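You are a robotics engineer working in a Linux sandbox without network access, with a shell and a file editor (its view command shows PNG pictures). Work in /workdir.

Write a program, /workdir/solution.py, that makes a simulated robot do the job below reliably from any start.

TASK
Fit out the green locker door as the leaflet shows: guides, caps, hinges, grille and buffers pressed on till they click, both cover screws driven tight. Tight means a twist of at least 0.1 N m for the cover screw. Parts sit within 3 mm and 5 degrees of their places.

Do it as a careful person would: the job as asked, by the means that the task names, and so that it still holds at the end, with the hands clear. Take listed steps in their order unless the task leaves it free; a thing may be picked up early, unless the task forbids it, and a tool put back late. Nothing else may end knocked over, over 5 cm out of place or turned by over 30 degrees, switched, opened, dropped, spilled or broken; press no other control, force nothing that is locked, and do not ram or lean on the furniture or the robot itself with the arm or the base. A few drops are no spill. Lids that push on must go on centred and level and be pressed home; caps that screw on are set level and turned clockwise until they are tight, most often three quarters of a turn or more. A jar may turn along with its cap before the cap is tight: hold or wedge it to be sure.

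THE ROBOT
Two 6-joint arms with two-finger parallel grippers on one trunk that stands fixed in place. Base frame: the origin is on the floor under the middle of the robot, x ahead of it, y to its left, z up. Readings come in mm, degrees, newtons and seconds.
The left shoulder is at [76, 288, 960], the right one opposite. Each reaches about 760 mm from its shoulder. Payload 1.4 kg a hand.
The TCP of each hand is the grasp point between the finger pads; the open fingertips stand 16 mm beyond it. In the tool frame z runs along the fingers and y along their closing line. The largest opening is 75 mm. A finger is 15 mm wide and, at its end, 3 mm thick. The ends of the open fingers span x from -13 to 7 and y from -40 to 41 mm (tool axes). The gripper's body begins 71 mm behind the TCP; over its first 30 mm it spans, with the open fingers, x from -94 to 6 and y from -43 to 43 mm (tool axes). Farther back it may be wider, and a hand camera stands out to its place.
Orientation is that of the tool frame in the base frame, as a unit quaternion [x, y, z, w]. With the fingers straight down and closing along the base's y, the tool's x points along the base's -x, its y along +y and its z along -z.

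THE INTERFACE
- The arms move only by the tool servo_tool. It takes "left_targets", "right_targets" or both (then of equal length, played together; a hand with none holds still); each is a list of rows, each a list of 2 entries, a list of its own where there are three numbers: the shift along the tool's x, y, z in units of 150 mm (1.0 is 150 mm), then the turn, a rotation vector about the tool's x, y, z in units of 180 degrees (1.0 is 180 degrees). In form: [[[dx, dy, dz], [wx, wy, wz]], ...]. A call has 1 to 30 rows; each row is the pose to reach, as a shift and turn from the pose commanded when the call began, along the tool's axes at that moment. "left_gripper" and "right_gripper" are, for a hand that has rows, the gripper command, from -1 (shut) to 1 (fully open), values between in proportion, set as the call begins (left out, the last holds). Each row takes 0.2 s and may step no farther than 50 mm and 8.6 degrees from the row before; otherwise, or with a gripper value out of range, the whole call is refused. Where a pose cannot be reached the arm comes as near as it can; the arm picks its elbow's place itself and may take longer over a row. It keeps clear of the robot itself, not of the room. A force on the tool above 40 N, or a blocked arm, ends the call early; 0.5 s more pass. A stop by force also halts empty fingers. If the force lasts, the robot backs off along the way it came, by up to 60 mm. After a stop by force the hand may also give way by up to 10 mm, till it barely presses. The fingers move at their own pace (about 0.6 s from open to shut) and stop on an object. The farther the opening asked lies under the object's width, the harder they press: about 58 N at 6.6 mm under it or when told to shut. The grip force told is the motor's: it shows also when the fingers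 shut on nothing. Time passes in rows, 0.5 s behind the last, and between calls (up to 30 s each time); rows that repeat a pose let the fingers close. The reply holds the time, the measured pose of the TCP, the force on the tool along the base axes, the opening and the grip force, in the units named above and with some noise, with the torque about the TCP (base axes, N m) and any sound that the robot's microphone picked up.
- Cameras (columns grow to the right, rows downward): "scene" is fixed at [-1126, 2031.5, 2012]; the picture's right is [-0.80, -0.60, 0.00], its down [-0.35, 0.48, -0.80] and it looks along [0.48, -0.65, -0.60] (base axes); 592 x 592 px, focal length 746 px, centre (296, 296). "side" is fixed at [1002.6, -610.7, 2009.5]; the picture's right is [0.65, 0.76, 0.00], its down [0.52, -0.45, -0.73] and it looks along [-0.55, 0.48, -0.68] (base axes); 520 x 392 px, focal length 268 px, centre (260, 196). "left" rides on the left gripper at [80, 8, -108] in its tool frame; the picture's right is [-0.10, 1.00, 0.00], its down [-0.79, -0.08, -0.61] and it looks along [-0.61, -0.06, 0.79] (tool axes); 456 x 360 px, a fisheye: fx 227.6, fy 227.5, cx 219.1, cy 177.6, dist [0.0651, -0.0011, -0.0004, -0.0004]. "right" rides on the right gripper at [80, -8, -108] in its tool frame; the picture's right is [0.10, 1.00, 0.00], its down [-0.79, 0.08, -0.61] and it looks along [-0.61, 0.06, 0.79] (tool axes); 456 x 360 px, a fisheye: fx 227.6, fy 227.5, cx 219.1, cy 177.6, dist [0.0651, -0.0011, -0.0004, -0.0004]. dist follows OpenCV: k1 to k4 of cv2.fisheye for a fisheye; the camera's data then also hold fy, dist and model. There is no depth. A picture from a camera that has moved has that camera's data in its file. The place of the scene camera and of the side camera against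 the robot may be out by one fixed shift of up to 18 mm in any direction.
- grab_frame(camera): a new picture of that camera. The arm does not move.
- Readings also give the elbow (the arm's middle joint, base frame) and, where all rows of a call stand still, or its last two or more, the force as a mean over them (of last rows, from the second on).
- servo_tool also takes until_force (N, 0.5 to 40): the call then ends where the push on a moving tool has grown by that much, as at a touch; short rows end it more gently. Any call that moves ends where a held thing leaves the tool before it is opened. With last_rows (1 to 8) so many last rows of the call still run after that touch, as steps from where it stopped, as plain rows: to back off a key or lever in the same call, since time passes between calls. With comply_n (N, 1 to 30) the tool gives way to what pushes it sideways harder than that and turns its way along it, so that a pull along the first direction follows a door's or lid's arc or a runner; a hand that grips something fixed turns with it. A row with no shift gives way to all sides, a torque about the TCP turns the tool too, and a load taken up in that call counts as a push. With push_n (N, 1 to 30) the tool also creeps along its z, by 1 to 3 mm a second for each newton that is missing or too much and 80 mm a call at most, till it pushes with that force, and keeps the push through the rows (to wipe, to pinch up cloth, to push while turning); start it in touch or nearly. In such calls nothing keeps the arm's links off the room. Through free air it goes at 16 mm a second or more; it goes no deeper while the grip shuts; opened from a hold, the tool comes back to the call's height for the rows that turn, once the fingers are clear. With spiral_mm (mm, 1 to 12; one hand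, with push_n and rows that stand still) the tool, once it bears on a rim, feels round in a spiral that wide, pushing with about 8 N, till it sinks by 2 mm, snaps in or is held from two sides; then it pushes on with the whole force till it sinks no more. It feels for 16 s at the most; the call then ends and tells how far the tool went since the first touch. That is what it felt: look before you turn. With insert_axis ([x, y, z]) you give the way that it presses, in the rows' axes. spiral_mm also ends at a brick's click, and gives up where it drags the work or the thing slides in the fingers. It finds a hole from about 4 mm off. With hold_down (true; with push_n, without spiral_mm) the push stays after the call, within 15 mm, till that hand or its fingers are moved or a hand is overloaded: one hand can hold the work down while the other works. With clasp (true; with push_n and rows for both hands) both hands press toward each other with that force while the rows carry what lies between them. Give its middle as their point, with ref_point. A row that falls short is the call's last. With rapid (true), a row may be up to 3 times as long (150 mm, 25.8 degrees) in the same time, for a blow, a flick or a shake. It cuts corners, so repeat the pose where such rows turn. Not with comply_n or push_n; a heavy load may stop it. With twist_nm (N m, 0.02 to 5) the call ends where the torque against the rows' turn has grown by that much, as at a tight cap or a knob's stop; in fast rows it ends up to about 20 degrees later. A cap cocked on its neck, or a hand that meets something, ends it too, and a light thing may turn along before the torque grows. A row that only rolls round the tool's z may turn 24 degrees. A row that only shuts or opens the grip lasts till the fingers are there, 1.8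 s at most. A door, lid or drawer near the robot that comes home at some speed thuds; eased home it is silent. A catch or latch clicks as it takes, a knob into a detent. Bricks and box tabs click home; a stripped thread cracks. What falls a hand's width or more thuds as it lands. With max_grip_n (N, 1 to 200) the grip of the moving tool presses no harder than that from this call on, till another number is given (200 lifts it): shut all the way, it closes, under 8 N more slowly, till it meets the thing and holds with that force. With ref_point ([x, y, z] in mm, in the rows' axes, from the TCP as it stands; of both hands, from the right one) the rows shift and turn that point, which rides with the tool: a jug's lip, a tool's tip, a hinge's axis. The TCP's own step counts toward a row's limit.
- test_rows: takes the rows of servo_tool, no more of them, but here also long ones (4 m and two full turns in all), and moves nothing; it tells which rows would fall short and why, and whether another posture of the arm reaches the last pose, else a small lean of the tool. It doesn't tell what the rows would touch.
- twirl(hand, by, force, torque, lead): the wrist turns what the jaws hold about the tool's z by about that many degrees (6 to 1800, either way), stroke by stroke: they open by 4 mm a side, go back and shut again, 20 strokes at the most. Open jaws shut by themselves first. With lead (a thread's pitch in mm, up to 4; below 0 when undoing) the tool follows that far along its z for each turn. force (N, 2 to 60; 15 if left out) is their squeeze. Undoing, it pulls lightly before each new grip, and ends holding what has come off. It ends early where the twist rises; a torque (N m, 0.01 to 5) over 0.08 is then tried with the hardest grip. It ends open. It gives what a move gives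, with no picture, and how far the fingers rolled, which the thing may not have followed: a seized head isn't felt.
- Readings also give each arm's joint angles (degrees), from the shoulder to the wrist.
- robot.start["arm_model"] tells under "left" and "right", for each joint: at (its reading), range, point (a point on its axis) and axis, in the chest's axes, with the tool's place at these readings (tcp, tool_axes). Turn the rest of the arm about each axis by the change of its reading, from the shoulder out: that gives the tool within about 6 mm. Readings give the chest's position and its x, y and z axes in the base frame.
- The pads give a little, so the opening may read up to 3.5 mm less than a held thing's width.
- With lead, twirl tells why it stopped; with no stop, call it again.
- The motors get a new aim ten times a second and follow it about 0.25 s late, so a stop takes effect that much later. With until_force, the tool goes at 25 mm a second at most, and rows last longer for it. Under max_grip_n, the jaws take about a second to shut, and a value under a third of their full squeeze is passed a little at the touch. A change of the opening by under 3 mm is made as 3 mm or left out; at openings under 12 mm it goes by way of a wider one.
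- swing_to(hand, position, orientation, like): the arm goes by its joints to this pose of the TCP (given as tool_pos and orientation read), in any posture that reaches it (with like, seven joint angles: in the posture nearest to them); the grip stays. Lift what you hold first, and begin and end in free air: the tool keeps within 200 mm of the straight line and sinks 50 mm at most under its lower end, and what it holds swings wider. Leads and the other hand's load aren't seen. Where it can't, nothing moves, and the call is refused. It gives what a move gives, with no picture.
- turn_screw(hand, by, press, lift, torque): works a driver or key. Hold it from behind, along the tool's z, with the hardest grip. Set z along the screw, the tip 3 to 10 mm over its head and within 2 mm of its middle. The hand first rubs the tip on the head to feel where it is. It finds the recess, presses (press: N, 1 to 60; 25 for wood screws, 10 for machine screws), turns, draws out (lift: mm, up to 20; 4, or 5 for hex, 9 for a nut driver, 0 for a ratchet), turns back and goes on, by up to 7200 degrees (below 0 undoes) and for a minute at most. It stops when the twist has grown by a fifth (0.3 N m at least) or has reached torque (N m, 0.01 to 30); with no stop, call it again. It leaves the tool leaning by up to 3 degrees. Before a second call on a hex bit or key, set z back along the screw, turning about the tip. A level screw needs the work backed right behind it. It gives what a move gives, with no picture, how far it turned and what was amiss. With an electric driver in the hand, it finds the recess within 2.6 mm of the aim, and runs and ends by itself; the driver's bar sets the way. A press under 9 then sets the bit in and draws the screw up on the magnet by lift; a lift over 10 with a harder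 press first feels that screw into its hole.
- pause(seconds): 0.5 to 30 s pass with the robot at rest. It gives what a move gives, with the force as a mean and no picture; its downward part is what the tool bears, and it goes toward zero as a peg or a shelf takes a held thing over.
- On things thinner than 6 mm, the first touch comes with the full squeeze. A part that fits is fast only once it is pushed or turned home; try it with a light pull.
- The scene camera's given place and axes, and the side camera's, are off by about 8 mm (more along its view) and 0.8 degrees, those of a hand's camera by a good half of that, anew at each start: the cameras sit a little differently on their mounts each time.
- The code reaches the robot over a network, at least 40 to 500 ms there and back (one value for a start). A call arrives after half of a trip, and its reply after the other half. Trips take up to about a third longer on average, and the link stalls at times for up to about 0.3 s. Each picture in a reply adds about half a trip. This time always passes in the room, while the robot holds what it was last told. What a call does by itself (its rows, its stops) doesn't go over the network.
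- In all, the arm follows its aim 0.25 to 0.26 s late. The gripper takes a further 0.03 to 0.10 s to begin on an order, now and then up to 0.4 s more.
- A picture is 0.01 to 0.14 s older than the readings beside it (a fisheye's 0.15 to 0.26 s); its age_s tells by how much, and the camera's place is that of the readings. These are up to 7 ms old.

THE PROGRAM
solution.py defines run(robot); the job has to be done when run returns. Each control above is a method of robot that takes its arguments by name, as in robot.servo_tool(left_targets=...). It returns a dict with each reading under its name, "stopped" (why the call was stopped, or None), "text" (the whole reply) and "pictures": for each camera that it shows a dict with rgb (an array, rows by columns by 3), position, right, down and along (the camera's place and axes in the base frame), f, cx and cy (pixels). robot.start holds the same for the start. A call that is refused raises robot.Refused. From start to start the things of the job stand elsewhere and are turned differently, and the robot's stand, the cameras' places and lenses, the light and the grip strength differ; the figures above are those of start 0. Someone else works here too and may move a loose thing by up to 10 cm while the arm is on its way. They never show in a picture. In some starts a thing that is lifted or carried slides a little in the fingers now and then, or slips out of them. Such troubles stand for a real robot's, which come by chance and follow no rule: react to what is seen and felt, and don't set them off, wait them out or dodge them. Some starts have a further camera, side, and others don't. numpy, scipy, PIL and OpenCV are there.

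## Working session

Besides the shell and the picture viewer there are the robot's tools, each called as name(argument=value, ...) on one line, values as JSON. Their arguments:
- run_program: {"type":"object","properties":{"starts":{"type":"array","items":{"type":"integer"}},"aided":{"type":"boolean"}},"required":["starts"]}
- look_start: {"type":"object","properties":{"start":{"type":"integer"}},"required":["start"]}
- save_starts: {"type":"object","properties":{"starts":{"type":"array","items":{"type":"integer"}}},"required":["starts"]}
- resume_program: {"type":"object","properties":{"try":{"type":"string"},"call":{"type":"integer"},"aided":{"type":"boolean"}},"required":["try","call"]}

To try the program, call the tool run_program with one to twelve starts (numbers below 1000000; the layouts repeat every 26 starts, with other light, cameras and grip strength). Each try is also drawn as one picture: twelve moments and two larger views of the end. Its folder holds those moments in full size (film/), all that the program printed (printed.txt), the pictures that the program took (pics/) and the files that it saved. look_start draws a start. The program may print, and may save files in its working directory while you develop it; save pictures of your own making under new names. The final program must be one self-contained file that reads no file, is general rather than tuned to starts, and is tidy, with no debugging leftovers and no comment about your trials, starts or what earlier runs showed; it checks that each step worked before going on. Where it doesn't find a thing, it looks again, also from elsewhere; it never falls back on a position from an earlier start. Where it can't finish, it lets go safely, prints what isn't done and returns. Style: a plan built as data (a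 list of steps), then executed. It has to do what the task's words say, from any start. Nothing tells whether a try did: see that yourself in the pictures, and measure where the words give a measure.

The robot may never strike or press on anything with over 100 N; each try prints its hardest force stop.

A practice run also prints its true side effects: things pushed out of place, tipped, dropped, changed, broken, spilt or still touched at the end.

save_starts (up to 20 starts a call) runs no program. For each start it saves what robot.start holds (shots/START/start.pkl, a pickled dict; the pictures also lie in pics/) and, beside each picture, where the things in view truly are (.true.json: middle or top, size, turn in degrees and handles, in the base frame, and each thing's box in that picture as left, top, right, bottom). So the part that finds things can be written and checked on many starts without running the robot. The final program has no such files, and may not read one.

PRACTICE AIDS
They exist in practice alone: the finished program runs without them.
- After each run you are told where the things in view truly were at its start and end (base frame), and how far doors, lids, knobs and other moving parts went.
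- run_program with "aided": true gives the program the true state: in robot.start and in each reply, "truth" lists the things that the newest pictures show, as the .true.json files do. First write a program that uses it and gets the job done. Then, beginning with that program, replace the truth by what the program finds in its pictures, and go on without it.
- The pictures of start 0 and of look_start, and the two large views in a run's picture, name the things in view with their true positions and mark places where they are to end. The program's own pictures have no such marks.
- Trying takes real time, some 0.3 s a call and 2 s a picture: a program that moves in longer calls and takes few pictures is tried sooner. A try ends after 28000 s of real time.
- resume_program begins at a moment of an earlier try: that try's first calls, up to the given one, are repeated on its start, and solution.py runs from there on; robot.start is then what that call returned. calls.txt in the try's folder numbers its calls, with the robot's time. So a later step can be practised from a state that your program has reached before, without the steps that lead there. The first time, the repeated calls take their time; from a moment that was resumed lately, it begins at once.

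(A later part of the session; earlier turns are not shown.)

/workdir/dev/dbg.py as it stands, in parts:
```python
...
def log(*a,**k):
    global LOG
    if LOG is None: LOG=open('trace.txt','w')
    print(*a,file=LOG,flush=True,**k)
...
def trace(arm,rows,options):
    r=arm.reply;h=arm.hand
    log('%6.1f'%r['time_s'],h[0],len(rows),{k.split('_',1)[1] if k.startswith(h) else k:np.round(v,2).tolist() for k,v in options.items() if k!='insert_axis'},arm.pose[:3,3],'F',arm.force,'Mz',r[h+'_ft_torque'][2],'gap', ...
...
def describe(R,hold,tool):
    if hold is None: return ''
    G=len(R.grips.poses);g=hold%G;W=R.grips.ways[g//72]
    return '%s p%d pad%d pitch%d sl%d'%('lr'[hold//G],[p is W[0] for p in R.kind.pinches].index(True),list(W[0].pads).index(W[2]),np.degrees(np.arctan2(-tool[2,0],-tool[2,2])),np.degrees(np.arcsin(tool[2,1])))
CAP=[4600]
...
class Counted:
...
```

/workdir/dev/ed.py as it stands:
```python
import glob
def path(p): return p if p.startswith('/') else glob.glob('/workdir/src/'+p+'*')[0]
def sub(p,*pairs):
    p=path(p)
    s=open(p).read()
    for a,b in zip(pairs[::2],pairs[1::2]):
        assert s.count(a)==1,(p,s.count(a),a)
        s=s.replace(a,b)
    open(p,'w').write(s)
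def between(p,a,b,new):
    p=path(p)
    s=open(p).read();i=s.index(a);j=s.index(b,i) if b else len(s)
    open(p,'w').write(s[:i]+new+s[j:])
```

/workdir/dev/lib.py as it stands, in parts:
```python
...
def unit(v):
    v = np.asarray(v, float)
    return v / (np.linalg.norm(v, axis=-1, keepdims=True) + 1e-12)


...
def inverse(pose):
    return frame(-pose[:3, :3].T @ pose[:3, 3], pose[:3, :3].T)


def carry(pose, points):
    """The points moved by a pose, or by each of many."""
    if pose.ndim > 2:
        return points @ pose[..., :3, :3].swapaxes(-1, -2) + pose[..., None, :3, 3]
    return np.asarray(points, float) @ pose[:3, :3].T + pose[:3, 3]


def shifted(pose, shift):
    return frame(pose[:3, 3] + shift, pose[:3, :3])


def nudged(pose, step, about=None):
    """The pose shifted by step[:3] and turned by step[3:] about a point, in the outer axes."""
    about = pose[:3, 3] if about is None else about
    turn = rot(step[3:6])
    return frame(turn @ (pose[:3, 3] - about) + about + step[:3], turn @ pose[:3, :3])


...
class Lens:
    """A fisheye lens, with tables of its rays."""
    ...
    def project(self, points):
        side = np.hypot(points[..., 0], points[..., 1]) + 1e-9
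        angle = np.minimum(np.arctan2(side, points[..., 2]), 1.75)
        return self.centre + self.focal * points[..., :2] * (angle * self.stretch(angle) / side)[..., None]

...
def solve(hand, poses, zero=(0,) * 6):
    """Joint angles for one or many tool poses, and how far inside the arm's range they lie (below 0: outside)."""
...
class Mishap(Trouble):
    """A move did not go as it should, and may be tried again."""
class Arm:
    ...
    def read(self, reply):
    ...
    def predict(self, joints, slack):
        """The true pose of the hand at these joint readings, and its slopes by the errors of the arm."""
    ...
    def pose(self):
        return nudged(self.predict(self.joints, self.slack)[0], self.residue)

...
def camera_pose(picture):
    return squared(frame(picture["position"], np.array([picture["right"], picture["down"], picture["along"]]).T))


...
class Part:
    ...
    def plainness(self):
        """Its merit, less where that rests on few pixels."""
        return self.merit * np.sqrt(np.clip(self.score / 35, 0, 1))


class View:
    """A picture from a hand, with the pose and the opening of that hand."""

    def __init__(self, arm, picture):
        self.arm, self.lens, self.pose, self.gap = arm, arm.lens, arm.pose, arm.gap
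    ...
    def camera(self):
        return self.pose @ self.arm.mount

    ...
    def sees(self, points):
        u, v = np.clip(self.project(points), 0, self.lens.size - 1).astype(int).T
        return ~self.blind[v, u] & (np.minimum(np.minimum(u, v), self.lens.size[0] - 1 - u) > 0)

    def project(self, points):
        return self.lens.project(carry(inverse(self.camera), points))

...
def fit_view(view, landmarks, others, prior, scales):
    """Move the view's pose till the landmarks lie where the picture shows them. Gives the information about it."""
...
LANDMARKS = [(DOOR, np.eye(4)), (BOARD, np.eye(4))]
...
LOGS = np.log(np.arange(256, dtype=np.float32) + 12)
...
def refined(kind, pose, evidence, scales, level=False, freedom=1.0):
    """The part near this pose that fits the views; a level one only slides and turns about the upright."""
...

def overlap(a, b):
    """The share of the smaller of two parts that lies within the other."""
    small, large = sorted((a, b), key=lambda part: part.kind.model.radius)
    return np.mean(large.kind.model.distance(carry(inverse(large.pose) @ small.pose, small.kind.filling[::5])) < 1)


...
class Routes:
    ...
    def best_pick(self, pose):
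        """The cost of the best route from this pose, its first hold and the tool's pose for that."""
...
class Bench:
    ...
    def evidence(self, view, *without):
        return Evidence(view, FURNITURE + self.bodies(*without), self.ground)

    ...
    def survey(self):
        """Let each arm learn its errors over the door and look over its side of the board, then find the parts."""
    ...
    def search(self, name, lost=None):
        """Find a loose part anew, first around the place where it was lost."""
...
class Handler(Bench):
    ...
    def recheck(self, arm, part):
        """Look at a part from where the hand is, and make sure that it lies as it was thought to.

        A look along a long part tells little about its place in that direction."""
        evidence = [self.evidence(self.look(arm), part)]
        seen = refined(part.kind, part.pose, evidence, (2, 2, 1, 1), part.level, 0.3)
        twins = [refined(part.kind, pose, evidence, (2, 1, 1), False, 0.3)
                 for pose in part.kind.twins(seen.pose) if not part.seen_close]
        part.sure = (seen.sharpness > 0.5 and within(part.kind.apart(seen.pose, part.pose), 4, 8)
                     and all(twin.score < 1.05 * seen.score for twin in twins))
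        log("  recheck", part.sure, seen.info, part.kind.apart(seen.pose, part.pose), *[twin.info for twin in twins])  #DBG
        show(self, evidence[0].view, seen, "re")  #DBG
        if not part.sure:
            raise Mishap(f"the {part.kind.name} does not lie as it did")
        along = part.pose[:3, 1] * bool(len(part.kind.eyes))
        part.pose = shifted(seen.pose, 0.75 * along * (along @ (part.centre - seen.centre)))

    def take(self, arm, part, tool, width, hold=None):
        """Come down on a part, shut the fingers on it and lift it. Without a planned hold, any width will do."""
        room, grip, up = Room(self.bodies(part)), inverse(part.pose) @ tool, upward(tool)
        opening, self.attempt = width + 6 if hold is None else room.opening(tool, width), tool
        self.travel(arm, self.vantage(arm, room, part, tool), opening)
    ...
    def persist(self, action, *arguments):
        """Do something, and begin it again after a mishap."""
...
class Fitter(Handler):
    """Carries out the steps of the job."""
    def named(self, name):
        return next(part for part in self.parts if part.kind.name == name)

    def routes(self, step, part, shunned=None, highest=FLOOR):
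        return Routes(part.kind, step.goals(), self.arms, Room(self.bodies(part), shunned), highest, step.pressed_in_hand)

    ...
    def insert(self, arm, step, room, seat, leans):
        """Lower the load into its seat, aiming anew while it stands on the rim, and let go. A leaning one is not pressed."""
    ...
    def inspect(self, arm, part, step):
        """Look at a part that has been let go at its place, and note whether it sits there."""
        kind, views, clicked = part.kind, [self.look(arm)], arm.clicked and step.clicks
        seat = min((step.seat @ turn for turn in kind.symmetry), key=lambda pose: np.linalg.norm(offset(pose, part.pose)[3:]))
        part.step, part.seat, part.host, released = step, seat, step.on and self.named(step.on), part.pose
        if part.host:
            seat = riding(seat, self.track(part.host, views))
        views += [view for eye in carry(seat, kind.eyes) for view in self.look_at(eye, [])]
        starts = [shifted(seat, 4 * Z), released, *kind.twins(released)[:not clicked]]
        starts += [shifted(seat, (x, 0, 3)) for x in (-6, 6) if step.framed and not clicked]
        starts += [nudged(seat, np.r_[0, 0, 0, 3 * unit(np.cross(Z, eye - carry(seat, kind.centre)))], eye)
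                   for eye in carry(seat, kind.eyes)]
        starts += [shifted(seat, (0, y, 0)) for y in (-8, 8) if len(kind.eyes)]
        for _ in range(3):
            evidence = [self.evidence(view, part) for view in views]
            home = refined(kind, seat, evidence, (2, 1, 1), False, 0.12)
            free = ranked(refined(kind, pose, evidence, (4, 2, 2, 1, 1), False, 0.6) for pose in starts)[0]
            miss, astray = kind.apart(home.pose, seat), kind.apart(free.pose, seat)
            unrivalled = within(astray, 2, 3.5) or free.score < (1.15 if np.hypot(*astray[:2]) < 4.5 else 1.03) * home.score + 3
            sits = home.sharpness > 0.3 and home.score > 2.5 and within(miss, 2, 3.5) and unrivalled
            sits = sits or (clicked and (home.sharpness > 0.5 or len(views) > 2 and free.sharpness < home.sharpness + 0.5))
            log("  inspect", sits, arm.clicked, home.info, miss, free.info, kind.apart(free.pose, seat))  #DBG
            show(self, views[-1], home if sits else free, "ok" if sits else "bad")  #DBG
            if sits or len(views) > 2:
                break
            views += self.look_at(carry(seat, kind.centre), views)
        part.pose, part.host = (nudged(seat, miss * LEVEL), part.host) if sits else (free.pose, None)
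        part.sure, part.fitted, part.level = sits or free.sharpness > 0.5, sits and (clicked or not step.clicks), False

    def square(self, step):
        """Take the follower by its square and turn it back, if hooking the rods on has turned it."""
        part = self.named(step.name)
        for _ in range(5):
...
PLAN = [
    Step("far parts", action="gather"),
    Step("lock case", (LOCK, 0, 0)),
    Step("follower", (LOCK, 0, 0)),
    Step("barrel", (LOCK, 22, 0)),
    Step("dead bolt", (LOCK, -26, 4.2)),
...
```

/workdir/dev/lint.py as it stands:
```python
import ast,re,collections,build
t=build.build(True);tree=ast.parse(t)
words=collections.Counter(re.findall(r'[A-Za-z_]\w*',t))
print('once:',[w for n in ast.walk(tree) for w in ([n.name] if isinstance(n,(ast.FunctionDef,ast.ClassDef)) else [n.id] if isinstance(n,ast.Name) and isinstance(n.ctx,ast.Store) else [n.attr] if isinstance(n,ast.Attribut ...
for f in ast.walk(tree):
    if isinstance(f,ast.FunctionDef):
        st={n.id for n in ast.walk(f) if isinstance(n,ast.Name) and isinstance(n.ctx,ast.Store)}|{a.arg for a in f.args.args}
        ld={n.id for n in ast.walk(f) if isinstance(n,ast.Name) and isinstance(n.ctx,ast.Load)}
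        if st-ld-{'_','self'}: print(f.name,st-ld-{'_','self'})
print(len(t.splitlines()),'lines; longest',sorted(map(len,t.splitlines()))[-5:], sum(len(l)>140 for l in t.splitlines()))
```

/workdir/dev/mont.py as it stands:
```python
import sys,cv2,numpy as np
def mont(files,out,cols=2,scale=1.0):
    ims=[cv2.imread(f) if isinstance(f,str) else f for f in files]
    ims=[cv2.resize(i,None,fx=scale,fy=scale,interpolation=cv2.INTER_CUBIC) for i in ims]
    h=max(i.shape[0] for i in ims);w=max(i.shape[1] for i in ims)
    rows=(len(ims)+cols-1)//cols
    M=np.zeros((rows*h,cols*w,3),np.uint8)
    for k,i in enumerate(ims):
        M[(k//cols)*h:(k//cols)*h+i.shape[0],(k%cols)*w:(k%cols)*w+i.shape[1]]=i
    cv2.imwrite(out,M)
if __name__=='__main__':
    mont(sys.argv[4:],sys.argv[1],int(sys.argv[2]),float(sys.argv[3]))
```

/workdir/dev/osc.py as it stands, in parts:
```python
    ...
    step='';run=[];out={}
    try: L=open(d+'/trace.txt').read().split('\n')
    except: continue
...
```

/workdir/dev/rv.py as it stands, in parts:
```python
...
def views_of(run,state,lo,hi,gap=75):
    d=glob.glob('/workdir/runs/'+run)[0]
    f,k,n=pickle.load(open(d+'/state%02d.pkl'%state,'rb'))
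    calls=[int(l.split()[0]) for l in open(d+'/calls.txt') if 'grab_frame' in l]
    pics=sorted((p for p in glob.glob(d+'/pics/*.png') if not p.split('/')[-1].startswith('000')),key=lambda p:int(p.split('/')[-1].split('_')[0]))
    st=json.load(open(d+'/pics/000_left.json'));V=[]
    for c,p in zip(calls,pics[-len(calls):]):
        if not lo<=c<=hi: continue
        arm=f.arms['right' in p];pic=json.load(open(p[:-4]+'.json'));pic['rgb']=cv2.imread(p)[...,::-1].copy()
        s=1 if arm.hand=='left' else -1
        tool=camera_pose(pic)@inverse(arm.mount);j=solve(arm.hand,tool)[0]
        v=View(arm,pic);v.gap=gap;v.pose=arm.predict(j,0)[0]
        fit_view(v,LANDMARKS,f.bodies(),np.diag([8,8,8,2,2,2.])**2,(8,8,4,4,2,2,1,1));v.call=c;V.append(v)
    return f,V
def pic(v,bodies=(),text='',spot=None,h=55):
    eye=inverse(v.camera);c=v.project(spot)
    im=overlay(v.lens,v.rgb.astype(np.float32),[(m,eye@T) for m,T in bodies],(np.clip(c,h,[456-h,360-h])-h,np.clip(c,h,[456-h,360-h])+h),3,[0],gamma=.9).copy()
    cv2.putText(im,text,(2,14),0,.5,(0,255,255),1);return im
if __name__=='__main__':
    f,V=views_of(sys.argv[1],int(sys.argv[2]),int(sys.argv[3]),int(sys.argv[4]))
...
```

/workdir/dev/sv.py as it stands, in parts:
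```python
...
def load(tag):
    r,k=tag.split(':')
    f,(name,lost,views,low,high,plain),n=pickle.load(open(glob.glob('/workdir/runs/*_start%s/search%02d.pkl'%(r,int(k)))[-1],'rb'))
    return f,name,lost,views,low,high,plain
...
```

```bash
cd /workdir/dev; cat > kh.py <<'E'
import sys,re,glob,pickle,numpy as np,cv2,time
from rv import *
def cue(pose,view):
    xs,ys=np.arange(-4,4.1,.5),np.r_[-2.5:2.6:1,10:15.1:1]
    face=carry(pose,np.stack(np.broadcast_arrays(xs,ys[:,None],25.7),-1))
    ray=view.camera[:3,3]-face[0,8]
    logs=cv2.remap(cv2.LUT(view.rgb,LOGS),view.project(face).astype(np.float32),None,cv2.INTER_LINEAR)
    light,blue=logs[:6].mean((0,2)),logs[...,2]-logs[...,1]
    slot=(np.minimum(light[:-10],light[10:])-light[5:-5]).max()
    return slot,blue[:6,2:-2].mean()-blue[6:,5:-5].mean(),unit(ray)[2],np.linalg.norm(ray),view.sees(face.reshape(-1,3)).mean()
if __name__=='__main__':
  ims=[]
  for d in sorted(sum((glob.glob('/workdir/runs/'+r+'_*') for r in sys.argv[2:]),[])):
    run=d.split('/')[-1]
    try:
        t=open(d+'/trace.txt').read()
        a,b=[int(re.search(r'^# %d fit .*? call (\d+)'%k,t,re.M)[1]) for k in (3,4)]
        calls=[c for c in (int(l.split()[0]) for l in open(d+'/calls.txt') if 'grab_frame' in l) if a<c<=b]
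        for tag,state,c in (('take',3,calls[0]),('seat',4,calls[-1])):
            f,V=views_of(run,state,c,c,30);v=V[0];p=f.named('barrel')
            s=refined(p.kind,p.pose,[f.evidence(v,p)],(4,2,2,1,1),p.level,.4)
            print(run,tag,'up %.2f sharp %.2f'%(s.pose[2,2],s.sharpness),'slot %.2f blue %.2f steep %.2f dist %d seen %.2f'%cue(s.pose,v),flush=True)
            ims.append(cv2.resize(pic(v,[s.body],run[1:3]+run[9:]+tag[0],s.centre,28),(120,120)))
    except Exception as e: print(run,'ERR',repr(e)[:80])
  mont(ims,'/workdir/v/%s.png'%sys.argv[1],10,1)
E
export OMP_NUM_THREADS=1 OPENBLAS_NUM_THREADS=1; (timeout 100 python kh.py k1 052 049 > k1.txt 2>&1 & timeout 100 python kh.py k2 051 048 > k2.txt 2>&1; wait); cat k1.txt k2.txt
```

```text
049_start208 take up 1.00 sharp 1.71 slot 0.85 blue 0.45 steep 0.47 dist 153 seen 1.00
049_start208 seat up 1.00 sharp 0.95 slot 0.84 blue 0.49 steep 0.46 dist 150 seen 1.00
049_start211 take up 1.00 sharp 1.54 slot 0.51 blue 0.51 steep 0.73 dist 150 seen 1.00
049_start211 seat up 1.00 sharp -0.00 slot -0.00 blue -0.17 steep 0.71 dist 152 seen 1.00
049_start214 take up 1.00 sharp 1.29 slot 1.04 blue 0.45 steep 0.54 dist 151 seen 1.00
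049_start214 seat up 1.00 sharp 1.10 slot 0.89 blue 0.39 steep 0.59 dist 151 seen 1.00
049_start218 take up 1.00 sharp 1.24 slot 0.91 blue 0.45 steep 0.75 dist 147 seen 1.00
049_start218 seat up 1.00 sharp 1.46 slot 0.87 blue 0.42 steep 0.86 dist 148 seen 1.00
049_start229 take up 1.00 sharp 1.45 slot 0.64 blue 0.50 steep 0.90 dist 158 seen 1.00
049_start229 seat up 1.00 sharp 1.35 slot 0.69 blue 0.41 steep 0.89 dist 163 seen 1.00
049_start231 take up 1.00 sharp 1.56 slot 0.53 blue 0.40 steep 0.33 dist 154 seen 1.00
049_start231 seat up 1.00 sharp 0.74 slot 0.57 blue 0.41 steep 0.32 dist 153 seen 1.00
049_start233 take up 1.00 sharp 1.45 slot 0.87 blue 0.49 steep 0.83 dist 162 seen 1.00
049_start233 seat up 1.00 sharp 1.12 slot 0.99 blue 0.46 steep 0.88 dist 151 seen 1.00
052_start248 take up 1.00 sharp 1.57 slot 0.90 blue 0.42 steep 0.71 dist 158 seen 1.00
052_start248 seat up 1.00 sharp 1.39 slot 0.91 blue 0.51 steep 0.88 dist 163 seen 1.00
052_start254 take up -0.00 sharp 1.06 slot 0.00 blue 0.00 steep 0.82 dist 171 seen 1.00
052_start254 seat up 1.00 sharp 0.86 slot 0.65 blue 0.55 steep 0.82 dist 157 seen 1.00
052_start255 take up 1.00 sharp 1.49 slot 0.68 blue 0.53 steep 0.89 dist 156 seen 1.00
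052_start255 seat up 1.00 sharp 1.36 slot 0.81 blue 0.38 steep 0.88 dist 153 seen 1.00
052_start256 take up 1.00 sharp 1.40 slot 0.50 blue 0.42 steep 0.40 dist 149 seen 1.00
052_start256 seat up 1.00 sharp 1.04 slot 0.48 blue 0.44 steep 0.38 dist 150 seen 1.00
052_start257 take up 1.00 sharp 0.05 slot -0.00 blue -0.00 steep 0.33 dist 155 seen 1.00
052_start257 seat up 1.00 sharp 0.93 slot 0.56 blue 0.39 steep 0.31 dist 152 seen 1.00
052_start258 take up 1.00 sharp 1.49 slot 0.22 blue 0.37 steep 0.37 dist 147 seen 1.00
052_start258 seat up 1.00 sharp 1.05 slot 0.72 blue 0.54 steep 0.68 dist 156 seen 1.00
052_start259 take up 1.00 sharp 1.32 slot 0.80 blue 0.63 steep 0.80 dist 151 seen 1.00
052_start259 seat up 1.00 sharp 1.23 slot 0.97 blue 0.28 steep 0.74 dist 160 seen 1.00
048_start182 take up 1.00 sharp 1.48 slot 0.65 blue 0.47 steep 0.49 dist 154 seen 1.00
048_start182 seat up 1.00 sharp 0.97 slot 0.75 blue 0.55 steep 0.89 dist 152 seen 1.00
048_start184 take up 1.00 sharp 1.46 slot 0.49 blue 0.34 steep 0.43 dist 141 seen 1.00
048_start184 seat up 1.00 sharp 1.44 slot 0.41 blue 0.27 steep 0.30 dist 142 seen 1.00
048_start187 take up 1.00 sharp 1.16 slot 0.49 blue 0.48 steep 0.82 dist 161 seen 1.00
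048_start187 seat up 1.00 sharp 0.73 slot 0.59 blue 0.43 steep 0.87 dist 161 seen 1.00
048_start189 take up 1.00 sharp 1.61 slot 0.74 blue 0.57 steep 0.94 dist 158 seen 1.00
048_start189 seat up 1.00 sharp 0.88 slot 1.03 blue 0.48 steep 0.93 dist 159 seen 1.00
048_start191 take up 1.00 sharp 1.60 slot 0.76 blue 0.50 steep 0.81 dist 166 seen 1.00
048_start191 seat up 1.00 sharp 0.91 slot 0.84 blue 0.49 steep 0.81 dist 162 seen 1.00
048_start195 take up 1.00 sharp 1.08 slot 0.24 blue 0.02 steep 0.68 dist 156 seen 1.00
048_start195 seat up 1.00 sharp 0.27 slot 0.06 blue -0.35 steep 0.66 dist 152 seen 1.00
048_start199 take up 1.00 sharp 0.98 slot 0.57 blue 0.40 steep 0.46 dist 144 seen 1.00
048_start199 seat up 1.00 sharp 1.13 slot 0.72 blue 0.38 steep 0.86 dist 150 seen 1.00
051_start238 take up 1.00 sharp 1.37 slot 0.65 blue 0.54 steep 0.86 dist 149 seen 1.00
051_start238 seat up 1.00 sharp 1.09 slot 1.48 blue 0.44 steep 0.90 dist 154 seen 1.00
051_start245 take up 1.00 sharp 1.33 slot 0.59 blue 0.42 steep 0.83 dist 159 seen 1.00
051_start245 seat up 1.00 sharp 1.18 slot 0.67 blue 0.31 steep 0.82 dist 153 seen 1.00
051_start246 take up 1.00 sharp 1.35 slot 0.74 blue 0.51 steep 0.83 dist 159 seen 1.00
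051_start246 seat up 1.00 sharp 1.15 slot 0.89 blue 0.40 steep 0.86 dist 153 seen 1.00
051_start248 take up 1.00 sharp 1.55 slot 0.85 blue 0.42 steep 0.70 dist 158 seen 1.00
051_start248 seat up 1.00 sharp 1.03 slot 0.85 blue 0.36 steep 0.68 dist 159 seen 1.00
051_start250 take up 1.00 sharp 1.75 slot 0.61 blue 0.47 steep 0.87 dist 158 seen 1.00
051_start250 seat up 1.00 sharp 1.40 slot 0.62 blue 0.46 steep 0.89 dist 158 seen 1.00
051_start252 take up 1.00 sharp 1.15 slot 1.00 blue 0.50 steep 0.82 dist 160 seen 1.00
051_start252 seat up 1.00 sharp 1.18 slot 0.95 blue 0.39 steep 0.86 dist 148 seen 1.00
051_start253 take up 1.00 sharp 1.42 slot 0.62 blue 0.42 steep 0.35 dist 153 seen 1.00
051_start253 seat up 1.00 sharp 1.04 slot 0.61 blue 0.39 steep 0.30 dist 152 seen 1.00
```

```bash
cd /workdir/dev; cat > kn.py <<'E'
from kh import *
import json,copy
f,k,n=pickle.load(open('/workdir/runs/052_start254/state04.pkl','rb'))
d='/workdir/runs/055_start280/pics/';ims=[];p=f.named('barrel');keepv=[]
print(sorted(int(x.split('/')[-1].split('_')[0]) for x in glob.glob(d+'[346]??_*.png')))
arm=f.arms[0]
for name in sys.argv[1:]:
    pc=json.load(open(d+name+'_left.json'));pc['rgb']=cv2.imread(d+name+'_left.png')[...,::-1].copy()
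    arm.lens=Lens(pc);tool=camera_pose(pc)@inverse(arm.mount);v=View(arm,pc);v.gap=30;v.pose=arm.predict(solve('left',tool)[0],0)[0]
    for _ in range(3): fit_view(v,LANDMARKS,[q.body for q in f.parts if q.fitted],np.diag([14,14,14,4,4,4.])**2,(8,8,8,4,4,2,2,1,1))
    s=refined(p.kind,p.pose,[f.evidence(v,p)],(4,2,2,1,1),p.level,.4)
    print(name,'up %.2f sharp %.2f'%(s.pose[2,2],s.sharpness),'slot %.2f blue %.2f steep %.2f dist %d seen %.2f'%cue(s.pose,v),flush=True)
    ims.append(pic(v,[s.body],name,s.centre,35))
mont(ims,'/workdir/v/a.png',6,1)
E
ls ../runs/055_start280/pics | grep -E "^(3[5-9]|4[0-4]).*png" | tr '\n' ' '; python kn.py $(ls ../runs/055_start280/pics | grep -E "^(3[6-9]|4[0-5]).*left.png" | cut -c1-3) 579 596; python - <<'E'
import cv2,numpy as np
ims=[cv2.imread('/workdir/v/%s.png'%n) for n in ('k1','k2','a')];w=max(i.shape[1] for i in ims)
cv2.imwrite('/workdir/v/w.png',np.vstack([cv2.copyMakeBorder(i,0,0,0,w-i.shape[1],0) for i in ims]))
E
```

```text
354_left.png 369_left.png 381_left.png 384_left.png 388_left.png 399_left.png 411_left.png 422_left.png 432_left.png 434_left.png 445_left.png 447_left.png [306, 319, 329, 342, 354, 369, 381, 384, 388, 399, 411, 422, 432, 434, 445, 447, 454, 457, 460, 473, 484, 495, 614, 625, 628, 632, 634, 638, 640, 644, 655, 665, 668, 672, 685, 695]
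369 up 0.99 sharp 0.38 slot -0.06 blue -0.10 steep 0.81 dist 163 seen 1.00
381 up 1.00 sharp 0.41 slot -0.08 blue 0.01 steep 0.75 dist 150 seen 1.00
384 up 1.00 sharp 0.64 slot 0.00 blue 0.03 steep 0.81 dist 173 seen 1.00
388 up 1.00 sharp 0.00 slot 0.00 blue 0.00 steep 0.35 dist 281 seen 0.00
399 up 1.00 sharp 0.00 slot 0.01 blue -0.02 steep 0.19 dist 403 seen 0.00
411 up 1.00 sharp 0.00 slot 0.00 blue 0.00 steep 0.56 dist 213 seen 0.00
422 up 1.00 sharp 0.32 slot 0.00 blue -0.01 steep 0.69 dist 168 seen 1.00
432 up 1.00 sharp 0.60 slot 0.00 blue -0.01 steep 0.64 dist 162 seen 1.00
434 up 1.00 sharp 0.57 slot 0.01 blue -0.04 steep 0.65 dist 168 seen 1.00
445 up 1.00 sharp 0.46 slot -0.00 blue -0.03 steep 0.63 dist 163 seen 1.00
447 up 1.00 sharp 0.73 slot 0.00 blue -0.02 steep 0.64 dist 168 seen 1.00
454 up 1.00 sharp 0.50 slot 0.01 blue -0.03 steep 0.61 dist 161 seen 1.00
457 up 0.99 sharp 0.85 slot 0.01 blue -0.03 steep 0.70 dist 178 seen 1.00
579 up 1.00 sharp 0.66 slot -0.01 blue 0.12 steep 0.97 dist 122 seen 1.00
596 up 1.00 sharp 0.18 slot 0.00 blue -0.02 steep 0.94 dist 136 seen 1.00
```

View /workdir/v/w.png

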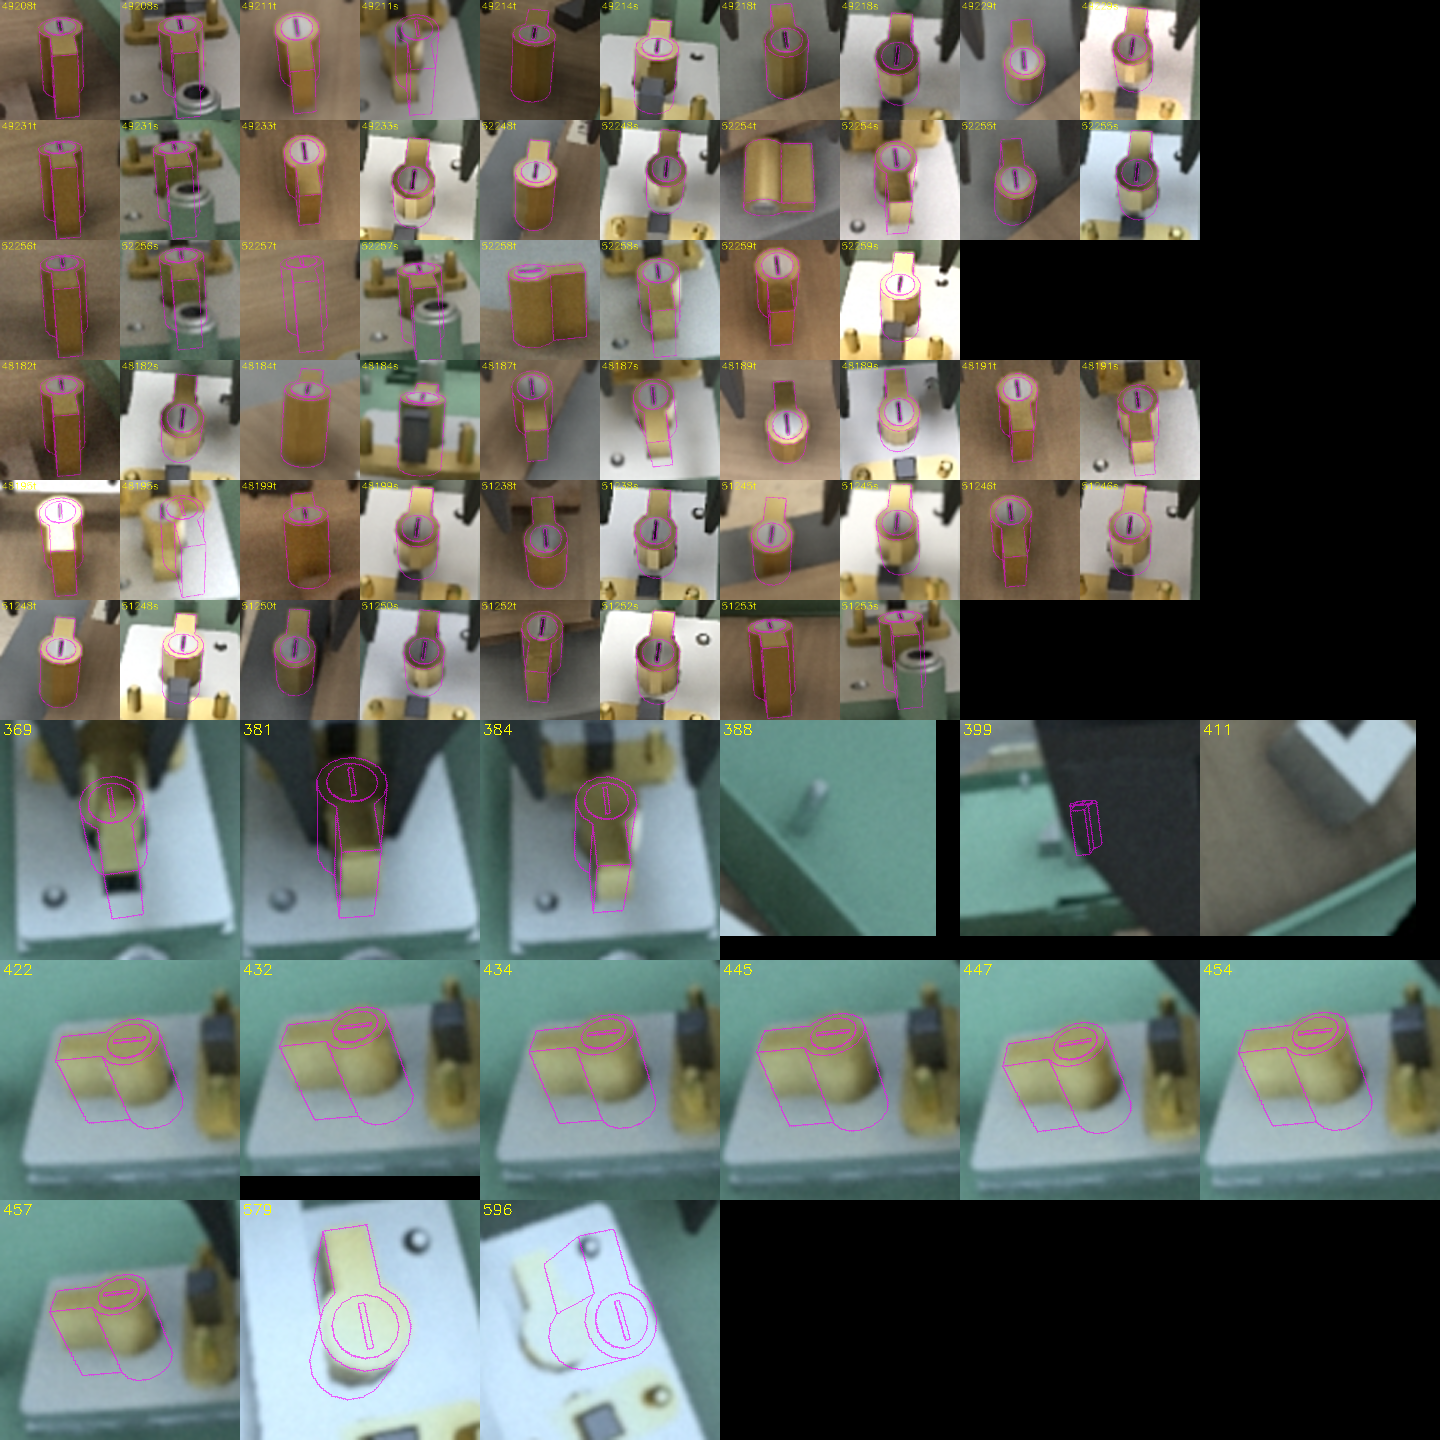

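```bash
cd /workdir/dev; cp -r ../src ../src_055; cp /tmp/final_a.py ../final_055.py; cat > e_kh.py <<'E'
from ed import sub
sub('64','''def overlap(a, b):''','''def wrong_end_up(part, view):
    """Whether a standing barrel belies its pose. Its ends are alike but for the keyhole, a dark slot in a steel disc."""
    if part.kind.name != "barrel" or abs(part.pose[2, 2]) < 0.9:
        return False
    upright, (xs, ys) = part.pose[2, 2] > 0, np.meshgrid(np.arange(-4, 4.1, 0.5), np.r_[-2.5:3, 10:16])
    end = carry(part.pose, np.c_[xs.ravel(), ys.ravel(), np.full(xs.size, 25.7 * upright)])
    if unit(view.camera[:3, 3] - end[0])[2] < 0.28 or not view.sees(end).all():
        return False
    pixels = view.project(end).reshape(*xs.shape, 2).astype(np.float32)
    disc, lug = np.split(cv2.remap(cv2.LUT(view.rgb, LOGS), pixels, None, cv2.INTER_LINEAR), 2)
    light = disc.mean((0, 2))
    slot = (np.minimum(light[:-10], light[10:]) - light[5:-5]).max()
    bluer = (disc[:, 2:-2].mean((0, 1)) - lug[:, 5:-5].mean((0, 1))) @ (0, -1, 1)
    return slot < 0.07 and abs(bluer) < 0.14 and light.mean() < LOGS[245] if upright else slot > 0.2


def overlap(a, b):''')
sub('74','''        part.pose = shifted(seen.pose, 0.75 * along * (along @ (part.centre - seen.centre)))
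''','''        part.pose = shifted(seen.pose, 0.75 * along * (along @ (part.centre - seen.centre)))
        if wrong_end_up(seen, evidence[0].view):
            part.turn_over()
            self.attempt = None
            raise Mishap(f"the {part.kind.name} stands on its other end")
''')
sub('76','''sits and (clicked or not step.clicks), False
''','''sits and (clicked or not step.clicks), False
        if sits and wrong_end_up(home, views[0]):
            log("  MISHAP seated on its other end")  #DBG
            part.turn_over()
''')
sub('60','''        return self.merit * np.sqrt(np.clip(self.score / 35, 0, 1))
''','''        return self.merit * np.sqrt(np.clip(self.score / 35, 0, 1))

    def turn_over(self):
        """Take it to stand on its other end."""
        self.pose = self.pose @ nudged(np.eye(4), np.r_[0, 0, 0, 180 * Y], self.kind.model.middle)
        self.fitted, self.seen_close = False, True
''')
E
PYTHONPATH=. python e_kh.py && python build.py && python lint.py; cat > kp.py <<'E'
from rv import *
st=PLAN[3]
for run in ['052_start254','052_start255','052_start257','052_start259']:
    for state in (3,4):
        f,k,n=pickle.load(open('/workdir/runs/%s/state%02d.pkl'%(run,state),'rb'));p=f.named('barrel');p.turn_over();p.fitted=False
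        R=f.routes(st,p);c,h,t=R.best_pick(p.pose);print(run,state,'up %.1f'%p.pose[2,2],'cost %.1f'%c,dbg.describe(R,h,t))
for run,c in (('052_start256',None),('051_start253',None)):
    import re
    t=open('/workdir/runs/%s/trace.txt'%run).read();b=int(re.search(r'^# 4 fit .*? call (\d+)',t,re.M)[1])
    c=[c for c in (int(l.split()[0]) for l in open('/workdir/runs/%s/calls.txt'%run) if 'grab_frame' in l) if c<=b][-1]
    f,V=views_of(run,4,c,c,30);p=f.named('barrel');s=refined(p.kind,p.pose,[f.evidence(V[0],p)],(4,2,2,1,1),False,.3)
    a=wrong_end_up(s,V[0]);s.turn_over();print(run,a,wrong_end_up(s,V[0]))
E
python kp.py; cat > wrap_flip.py <<'E'
import sys; sys.path.insert(0,'/workdir/dev')
import lib,dbg,numpy as np
def run(robot):
    real=lib.wrong_end_up;R=dbg.Counted(robot);f=lib.Fitter(R);f.survey()
    for k in (1,2): f.persist(f.fit,lib.PLAN[k])
    p=f.named('barrel');lying=abs(p.pose[2,2])<.9
    late=f.arms[0].base[1,3]>100 or (lying and int(robot.start['pictures']['left']['rgb'].sum())%2)
    dbg.log('# flip test',lying,late,f.arms[0].base[:3,3],R.n)
    if not lying or late is not None: p.turn_over()
    state={'on':False}
    def fake(part,view):
        caller=sys._getframe(1).f_code.co_name
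        if part.kind.name!='barrel': return False
        if caller=='inspect' or (part.pose[2,2]>.9 and not late): state['on']=True
        r=real(part,view);dbg.log('  KEY',caller,state['on'],'up %.1f'%part.pose[2,2],r)
        return r and state['on']
    lib.wrong_end_up=fake
    dbg.CAP[0]=1150
    try: f.persist(f.fit,lib.PLAN[3])
    except Exception as e: print('FAILED',repr(e))
    print('fitted',f.named('barrel').fitted)
E
```

```text
once: []
2979 lines; longest [131, 131, 131, 132, 132] 0
052_start254 3 up 0.0 cost inf 
052_start254 4 up -1.0 cost inf l p1 pad3 pitch-5 sl0
052_start255 3 up -1.0 cost 4.6 l p1 pad4 pitch44 sl0
052_start255 4 up -1.0 cost inf r p1 pad3 pitch0 sl0
052_start257 3 up -1.0 cost inf l p0 pad2 pitch15 sl0
052_start257 4 up -1.0 cost inf r p1 pad4 pitch15 sl0
052_start259 3 up -1.0 cost 4.6 l p1 pad2 pitch-29 sl0
052_start259 4 up -1.0 cost inf l p1 pad3 pitch0 sl0
052_start256 False True
051_start253 False True
```

```bash
cd /workdir; grep -n "^class Routes" -B62 -A112 src/66_routes.py | cut -d- -f2- | cut -c1-135; grep -n "^def rough_grips" -A36 src/66_routes.py | cut -d- -f2-
```

```text
    """How awkward it is for the arm to come down on these poses."""
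    above = tools.copy()
    above[:, 2, 3] += 30
    margin = np.minimum(arm.reach(tools)[1], arm.reach(above)[1] + 0.5)
    return np.where(margin > 1, 0.6 * ramp(margin, 12, 1) ** 2, np.inf)


@dataclass
class Holds:
    """Ways to have a part in a hand at some places: which place, which arm and grip, the tool's pose and the cost."""
    places: np.ndarray
    holds: np.ndarray
    tools: np.ndarray
    costs: np.ndarray

    @staticmethod
    def joined(many):
        return Holds(*map(np.concatenate, zip(*(vars(each).values() for each in many))))

    def only(self, chosen):
        return Holds(*(values[chosen] for values in vars(self).values()))


def rolled(holds, steps):
    """The holds that are turned by so many steps about the closing line."""
    return holds + (holds + steps) % (360 // ROLL) - holds % (360 // ROLL)


def cheapest(keys, costs, size):
    best = np.full(size, np.inf)
    np.minimum.at(best, keys, costs)
    return best


def holds_at(kind, poses, arms, room, slant, counted=0):
    """The holds of a part at these poses, with the closing line no steeper than the slant."""
    grips, poses = grips_of(kind), np.reshape(poses, (-1, 1, 4, 4))
    batch = max(1, 400000 // (len(kind.symmetry) * len(grips.poses)))
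    if len(poses) > batch:
        return Holds.joined([holds_at(kind, poses[k:k + batch], arms, room, slant, k) for k in range(0, len(poses), batch)])
    if kind.symmetry is ROUND:
        spins = np.arctan2(poses[:, 0, 2, 1], poses[:, 0, 2, 0]) + np.pi / 2
        poses = poses @ np.reshape([frame(turn=Z * np.degrees(spin)) for spin in spins], poses.shape)
    poses = (poses @ np.array(kind.symmetry)).reshape(-1, 4, 4).astype(np.float32)
    upward, slopes = (poses[:, 2, :3] @ grips.poses[:, :3, k].T.astype(np.float32) for k in (2, 1))
    needed = (np.arange(len(poses)) % len(kind.symmetry) == 0)[:, None] | (grips.axes[:, 2] == 0)
    rows, picks = np.nonzero((upward < -0.55) & (np.abs(slopes) < np.sin(np.radians(slant))) & np.isfinite(grips.costs) & needed)
    tools = poses[rows] @ grips.poses[picks].astype(np.float32)
    corners = carry(tools, np.array([(6.3, 0, 16.7), (-5.5, 0, 16.7), (96, 0, -104), (-94, 0, -49)], np.float32))
    likely = np.flatnonzero(GROUND.clearance(corners) > -4)
    costs = np.full((len(arms), len(tools)), np.inf)
    costs[:, likely] = [reach_cost(arm, tools[likely]) for arm in arms]
    for width in np.unique(grips.widths):
        mine = np.flatnonzero(np.isfinite(costs).any(0) & (grips.widths[picks] == width))
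        for some in np.array_split(mine, 1 + len(mine) // 500):
            costs[:, some] += room.cost(tools[some], width)
    costs += grips.costs[picks] + 0.25 * (upward[rows, picks] + 1) + 1.5 * np.abs(slopes[rows, picks])
    hands, chosen = np.nonzero(np.isfinite(costs))
    return Holds(counted + rows[chosen] // len(kind.symmetry), hands * len(grips.poses) + picks[chosen],
                 tools[chosen], costs[hands, chosen])


158:class Routes:
    """The cheapest ways to bring a part from any hold to one of its goals, with put-downs on the way where they help.

    A screw is best put in with the camera looking across it, not along it."""

    LEG = 1.2

    def __init__(self, kind, goals, arms, room, highest=FLOOR, pressed=False):
        self.kind, self.arms, self.room, self.highest, self.grips = kind, arms, room, highest, grips_of(kind)
        self.size = len(arms) * len(self.grips.poses)
        self.stops, self.spots, self.drops, self.rests = None, [], {}, None
        self.ends = holds_at(kind, [pose for pose, _ in goals], arms, room, 45)
        self.ends.costs += np.array([cost for _, cost in goals])[self.ends.places]
        self.ends.costs += (2.5 if pressed else 0.4) * (strut(self.ends.tools) / 45) ** 2
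        if kind.faint:
            rays = unit((self.ends.tools @ arms[0].mount)[:, :3, 3] - goals[0][0][:3, 3])
            self.ends.costs += 2.5 * ramp(np.degrees(np.arccos(rays[:, 2])), 28, 12)
        self.to_go = cheapest(self.ends.holds, self.ends.costs, self.size)

    def allow_stops(self):
        """Let the routes take in put-downs, in which the part may be let go with a tilt that it will lose."""
        kind, poses, steadiness = self.kind, [], []
        width = min(kind.model.radius, kind.girth / 2 + 12)
        self.spots = self.room.free_spots(width, self.highest) or self.room.free_spots(width / 2, self.highest)
        for spot in self.spots:
            for rest, steady in kind.rests:
                for pose in kind.headings(rest, 15) if steady > 10 else ():
                    pose = shifted(pose, spot + Z * self.room.exact.at(spot))
                    points = carry(pose, kind.filling[::7])
                    if np.ptp(self.room.loose.at(points)) < 0.5 and np.ptp(self.room.exact.at(points)) < 0.5:
                        poses.append(pose)
                        steadiness.append(steady)
        stops = self.stops = holds_at(kind, poses, self.arms, self.room, 37 if kind.name == "hinge" else 12)
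        steady, direct = np.array(steadiness), self.to_go
        tipping = {tilt: np.where(steady / 2 > abs(tilt) * ROLL * (1 + (steady < 15)), (1.5 + 10 * abs(tilt)) / steady, np.inf)
                   for tilt in range(-3, 4)}
        for _ in range(5):
            onward = cheapest(stops.places, stops.costs + self.to_go[stops.holds], len(poses))
            self.drops = {tilt: self.LEG + cost + onward for tilt, cost in tipping.items()}
            by_stops = [cheapest(stops.holds, stops.costs + costs[stops.places], self.size)[rolled(np.arange(self.size), tilt)]
                        for tilt, costs in self.drops.items()]
            self.to_go = np.min([direct] + by_stops, 0)
        self.rests = np.reshape(poses, (-1, 4, 4)), onward

    def best_pick(self, pose):
        """The cost of the best route from this pose, its first hold and the tool's pose for that."""
        picks = holds_at(self.kind, [pose], self.arms, self.room, 37)
        if not len(picks.costs):
            return np.inf, None, None
        if self.stops is None and (picks.costs + self.to_go[picks.holds]).min() > self.LEG + 0.8:
            self.allow_stops()
        costs = picks.costs + self.to_go[picks.holds]
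        return costs.min(), picks.holds[costs.argmin()], squared(picks.tools[costs.argmin()])

    def best_place(self, hold):
        """Where a part in this hold goes next: its pose, and the number of the goal, or None for a put-down."""
        offers = [(self.ends.costs[k], self.ends, k) for k in np.flatnonzero(self.ends.holds == hold)]
        offers += [(self.stops.costs[k] + costs[self.stops.places[k]], self.stops, k)
                   for tilt, costs in self.drops.items() for k in np.flatnonzero(self.stops.holds == rolled(hold, tilt))]
        cost, each, k = min(offers, key=first, default=(np.inf, None, None))
        if np.isinf(cost):
            return None, None
        pose = squared(each.tools[k]) @ inverse(self.grips.poses[hold % len(self.grips.poses)])
        return pose, each.places[k] if each is self.ends else None

    def onward_costs(self, poses):
        """The cost of going on after a part is let go in these poses, all over one spot."""
        rests, onward = self.rests
        near = np.linalg.norm(carry(rests, self.kind.centre[None])[:, 0, :2] - carry(poses[0], self.kind.centre)[:2], axis=1) < 5
        turns = (rests[near, None] @ np.array(self.kind.symmetry))[..., :3, :3]
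        angles = np.degrees(np.arccos(np.clip((np.einsum("pij,rsij->prs", poses[:, :3, :3], turns).max(2) - 1) / 2, -1, 1)))
        return np.min(onward[near] + angles / 15, axis=1, initial=10)

    def any_place(self, arm):
        """A pose on free ground in which the hand can leave its load, however it holds it, and from which a route goes on."""
        if self.stops is None:
            self.allow_stops()
        load, kind, room, offers = arm.load, self.kind, self.room, []
        floors = np.array([(rest @ turn)[2, :3] for rest, steadiness in kind.rests for turn in kind.symmetry
                           if steadiness > -1 and carry(rest, kind.centre)[2] < 40])
        rolls = (0, 20, -20, 36, -36) if kind.big else (0,)
        for roll, lean, spot in itertools.product(rolls, range(-35, 51, 5), self.spots):
            if roll and min(offers, key=first)[0] < 4:
                break
            poses = np.array([frame(turn=leaning(heading, lean) @ rot(roll * X)) @ load.pose for heading in range(-150, 151, 15)])
            poses[:, :3, 3] += spot - carry(poses, kind.centre[None])[:, 0]
            points = carry(poses, kind.skin[::3])
            poses[:, 2, 3] -= room.exact.clearance(points)
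            tools = poses @ inverse(load.pose)
            drops = np.maximum(0, 0.5 - room.for_tips(tools, load.width, load.width + 2 * RELEASE)[0])
            tools[:, 2, 3] += drops
            tilt = np.degrees(np.arccos(np.clip(floors @ poses[0, 2, :3], -1, 1).max()))
            costs = (reach_cost(arm, tools) + room.cost(tools, load.width) + np.ptp(room.loose.at(points), axis=1)
                     + drops / 3 + tilt / 25 + abs(lean - 5) / 100 + 0.7 * self.onward_costs(poses))
            offers.append((costs.min(), tools[costs.argmin()] @ load.pose))
        cost, pose = min(offers, key=first, default=(np.inf, None))
        log(" any place %.1f" % cost)  #DBG
        if np.isinf(cost):
            raise Trouble(f"there is no room to lay the {kind.name} down")
        return pose


def on_pads(points, inset):
    """Which points, in the tool's frame, lie between the pads by at least the inset."""
    x, z = points[..., 0], points[..., 2]
    return (x < 6.3 - inset) & (z < 16 - inset) & (z > -12) & (x - z > -21.5 + 1.4 * inset)


def rough_grips(part, arms, room, bias=0):
    """Grips that need not fit a part's faces, for getting it out of a tight place: cost, arm, tool's pose and opening.

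    With a bias, one finger comes down close along the part, to get between it and a wall."""
    kind = part.kind
266:def rough_grips(part, arms, room, bias=0):
    """Grips that need not fit a part's faces, for getting it out of a tight place: cost, arm, tool's pose and opening.

    With a bias, one finger comes down close along the part, to get between it and a wall."""
    kind = part.kind
    points = carry(part.pose, kind.filling[np.random.default_rng(0).permutation(len(kind.filling))[:900]]).astype(np.float32)
    found = []
    for heading in range(0, 360, 12):
        ahead, leans = rot(heading * Z)[:, 0], np.array(list(itertools.product(range(-40, 53, 6), range(-28, 29, 7))))
        turns = np.array([frame(turn=rot(heading * Z) @ rot(roll * X) @ leaning(0, pitch)) for pitch, roll in leans], np.float32)
        for along in np.linspace(-1, 1, 7) * min(0.7 * kind.model.radius, 14):
            tools, middle = turns.copy(), part.centre + along * ahead
            near = points[np.abs((points - middle) @ ahead) < 9]
            if len(near) < 20:
                continue
            tools[:, :3, 3] = middle - tools[:, :3, :3] @ (0, 0, 12)
            across = (near - tools[:, None, :3, 3]) @ tools[:, :3, 1:2]
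            tools[:, :3, 3] += tools[:, :3, 1] * ((across.max(1) + across.min(1)) / 2 + bias)
            gaps = np.ptp(across, axis=1)[:, 0] + 6
            sinks = np.minimum(room.for_tips(tools, gaps - 8, gaps, reliefs=[room.exact if bias else room.close])[0] - 0.8,
                               room.for_rest(tools, gaps) - 2)
            tools[:, 2, 3] -= np.minimum(sinks, 3)
            reaches = np.array([reach_cost(arm, tools) for arm in arms])
            for k in np.flatnonzero(np.isfinite(reaches).any(0) & (gaps < WIDEST)):
                local = carry(inverse(tools[k]), points)
                held, around = local[on_pads(local, 1)], local[on_pads(local, -2.5)]
                if len(held) < 15:
                    continue
                sides = [held[side * held[:, 1] > (side * held[:, 1]).max() - 0.7] for side in BOTH]
                line = sides[0].mean(0) - sides[1].mean(0)
                wedge = max((side * around[:, 1]).max() - (side * held[:, 1]).max() for side in BOTH)
                spare = gaps[k] / 2 - np.abs(around[:, 1]).max()
                if spare + 0.7 * abs(bias) > 1.5 and line[1] > 3:
                    cost = ((angle_between(line, Y) / 25) ** 2 + (wedge / 1.3) ** 2 + 8 / np.sqrt(len(held))
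                            + abs(leans[k, 1]) / 50 + abs(along) / 30 + reaches[:, k].min() + room.wariness(tools[k]))
                    found.append((cost, arms[reaches[:, k].argmin()], squared(tools[k]), gaps[k]))
    found = sorted(found, key=first)[:150]
```

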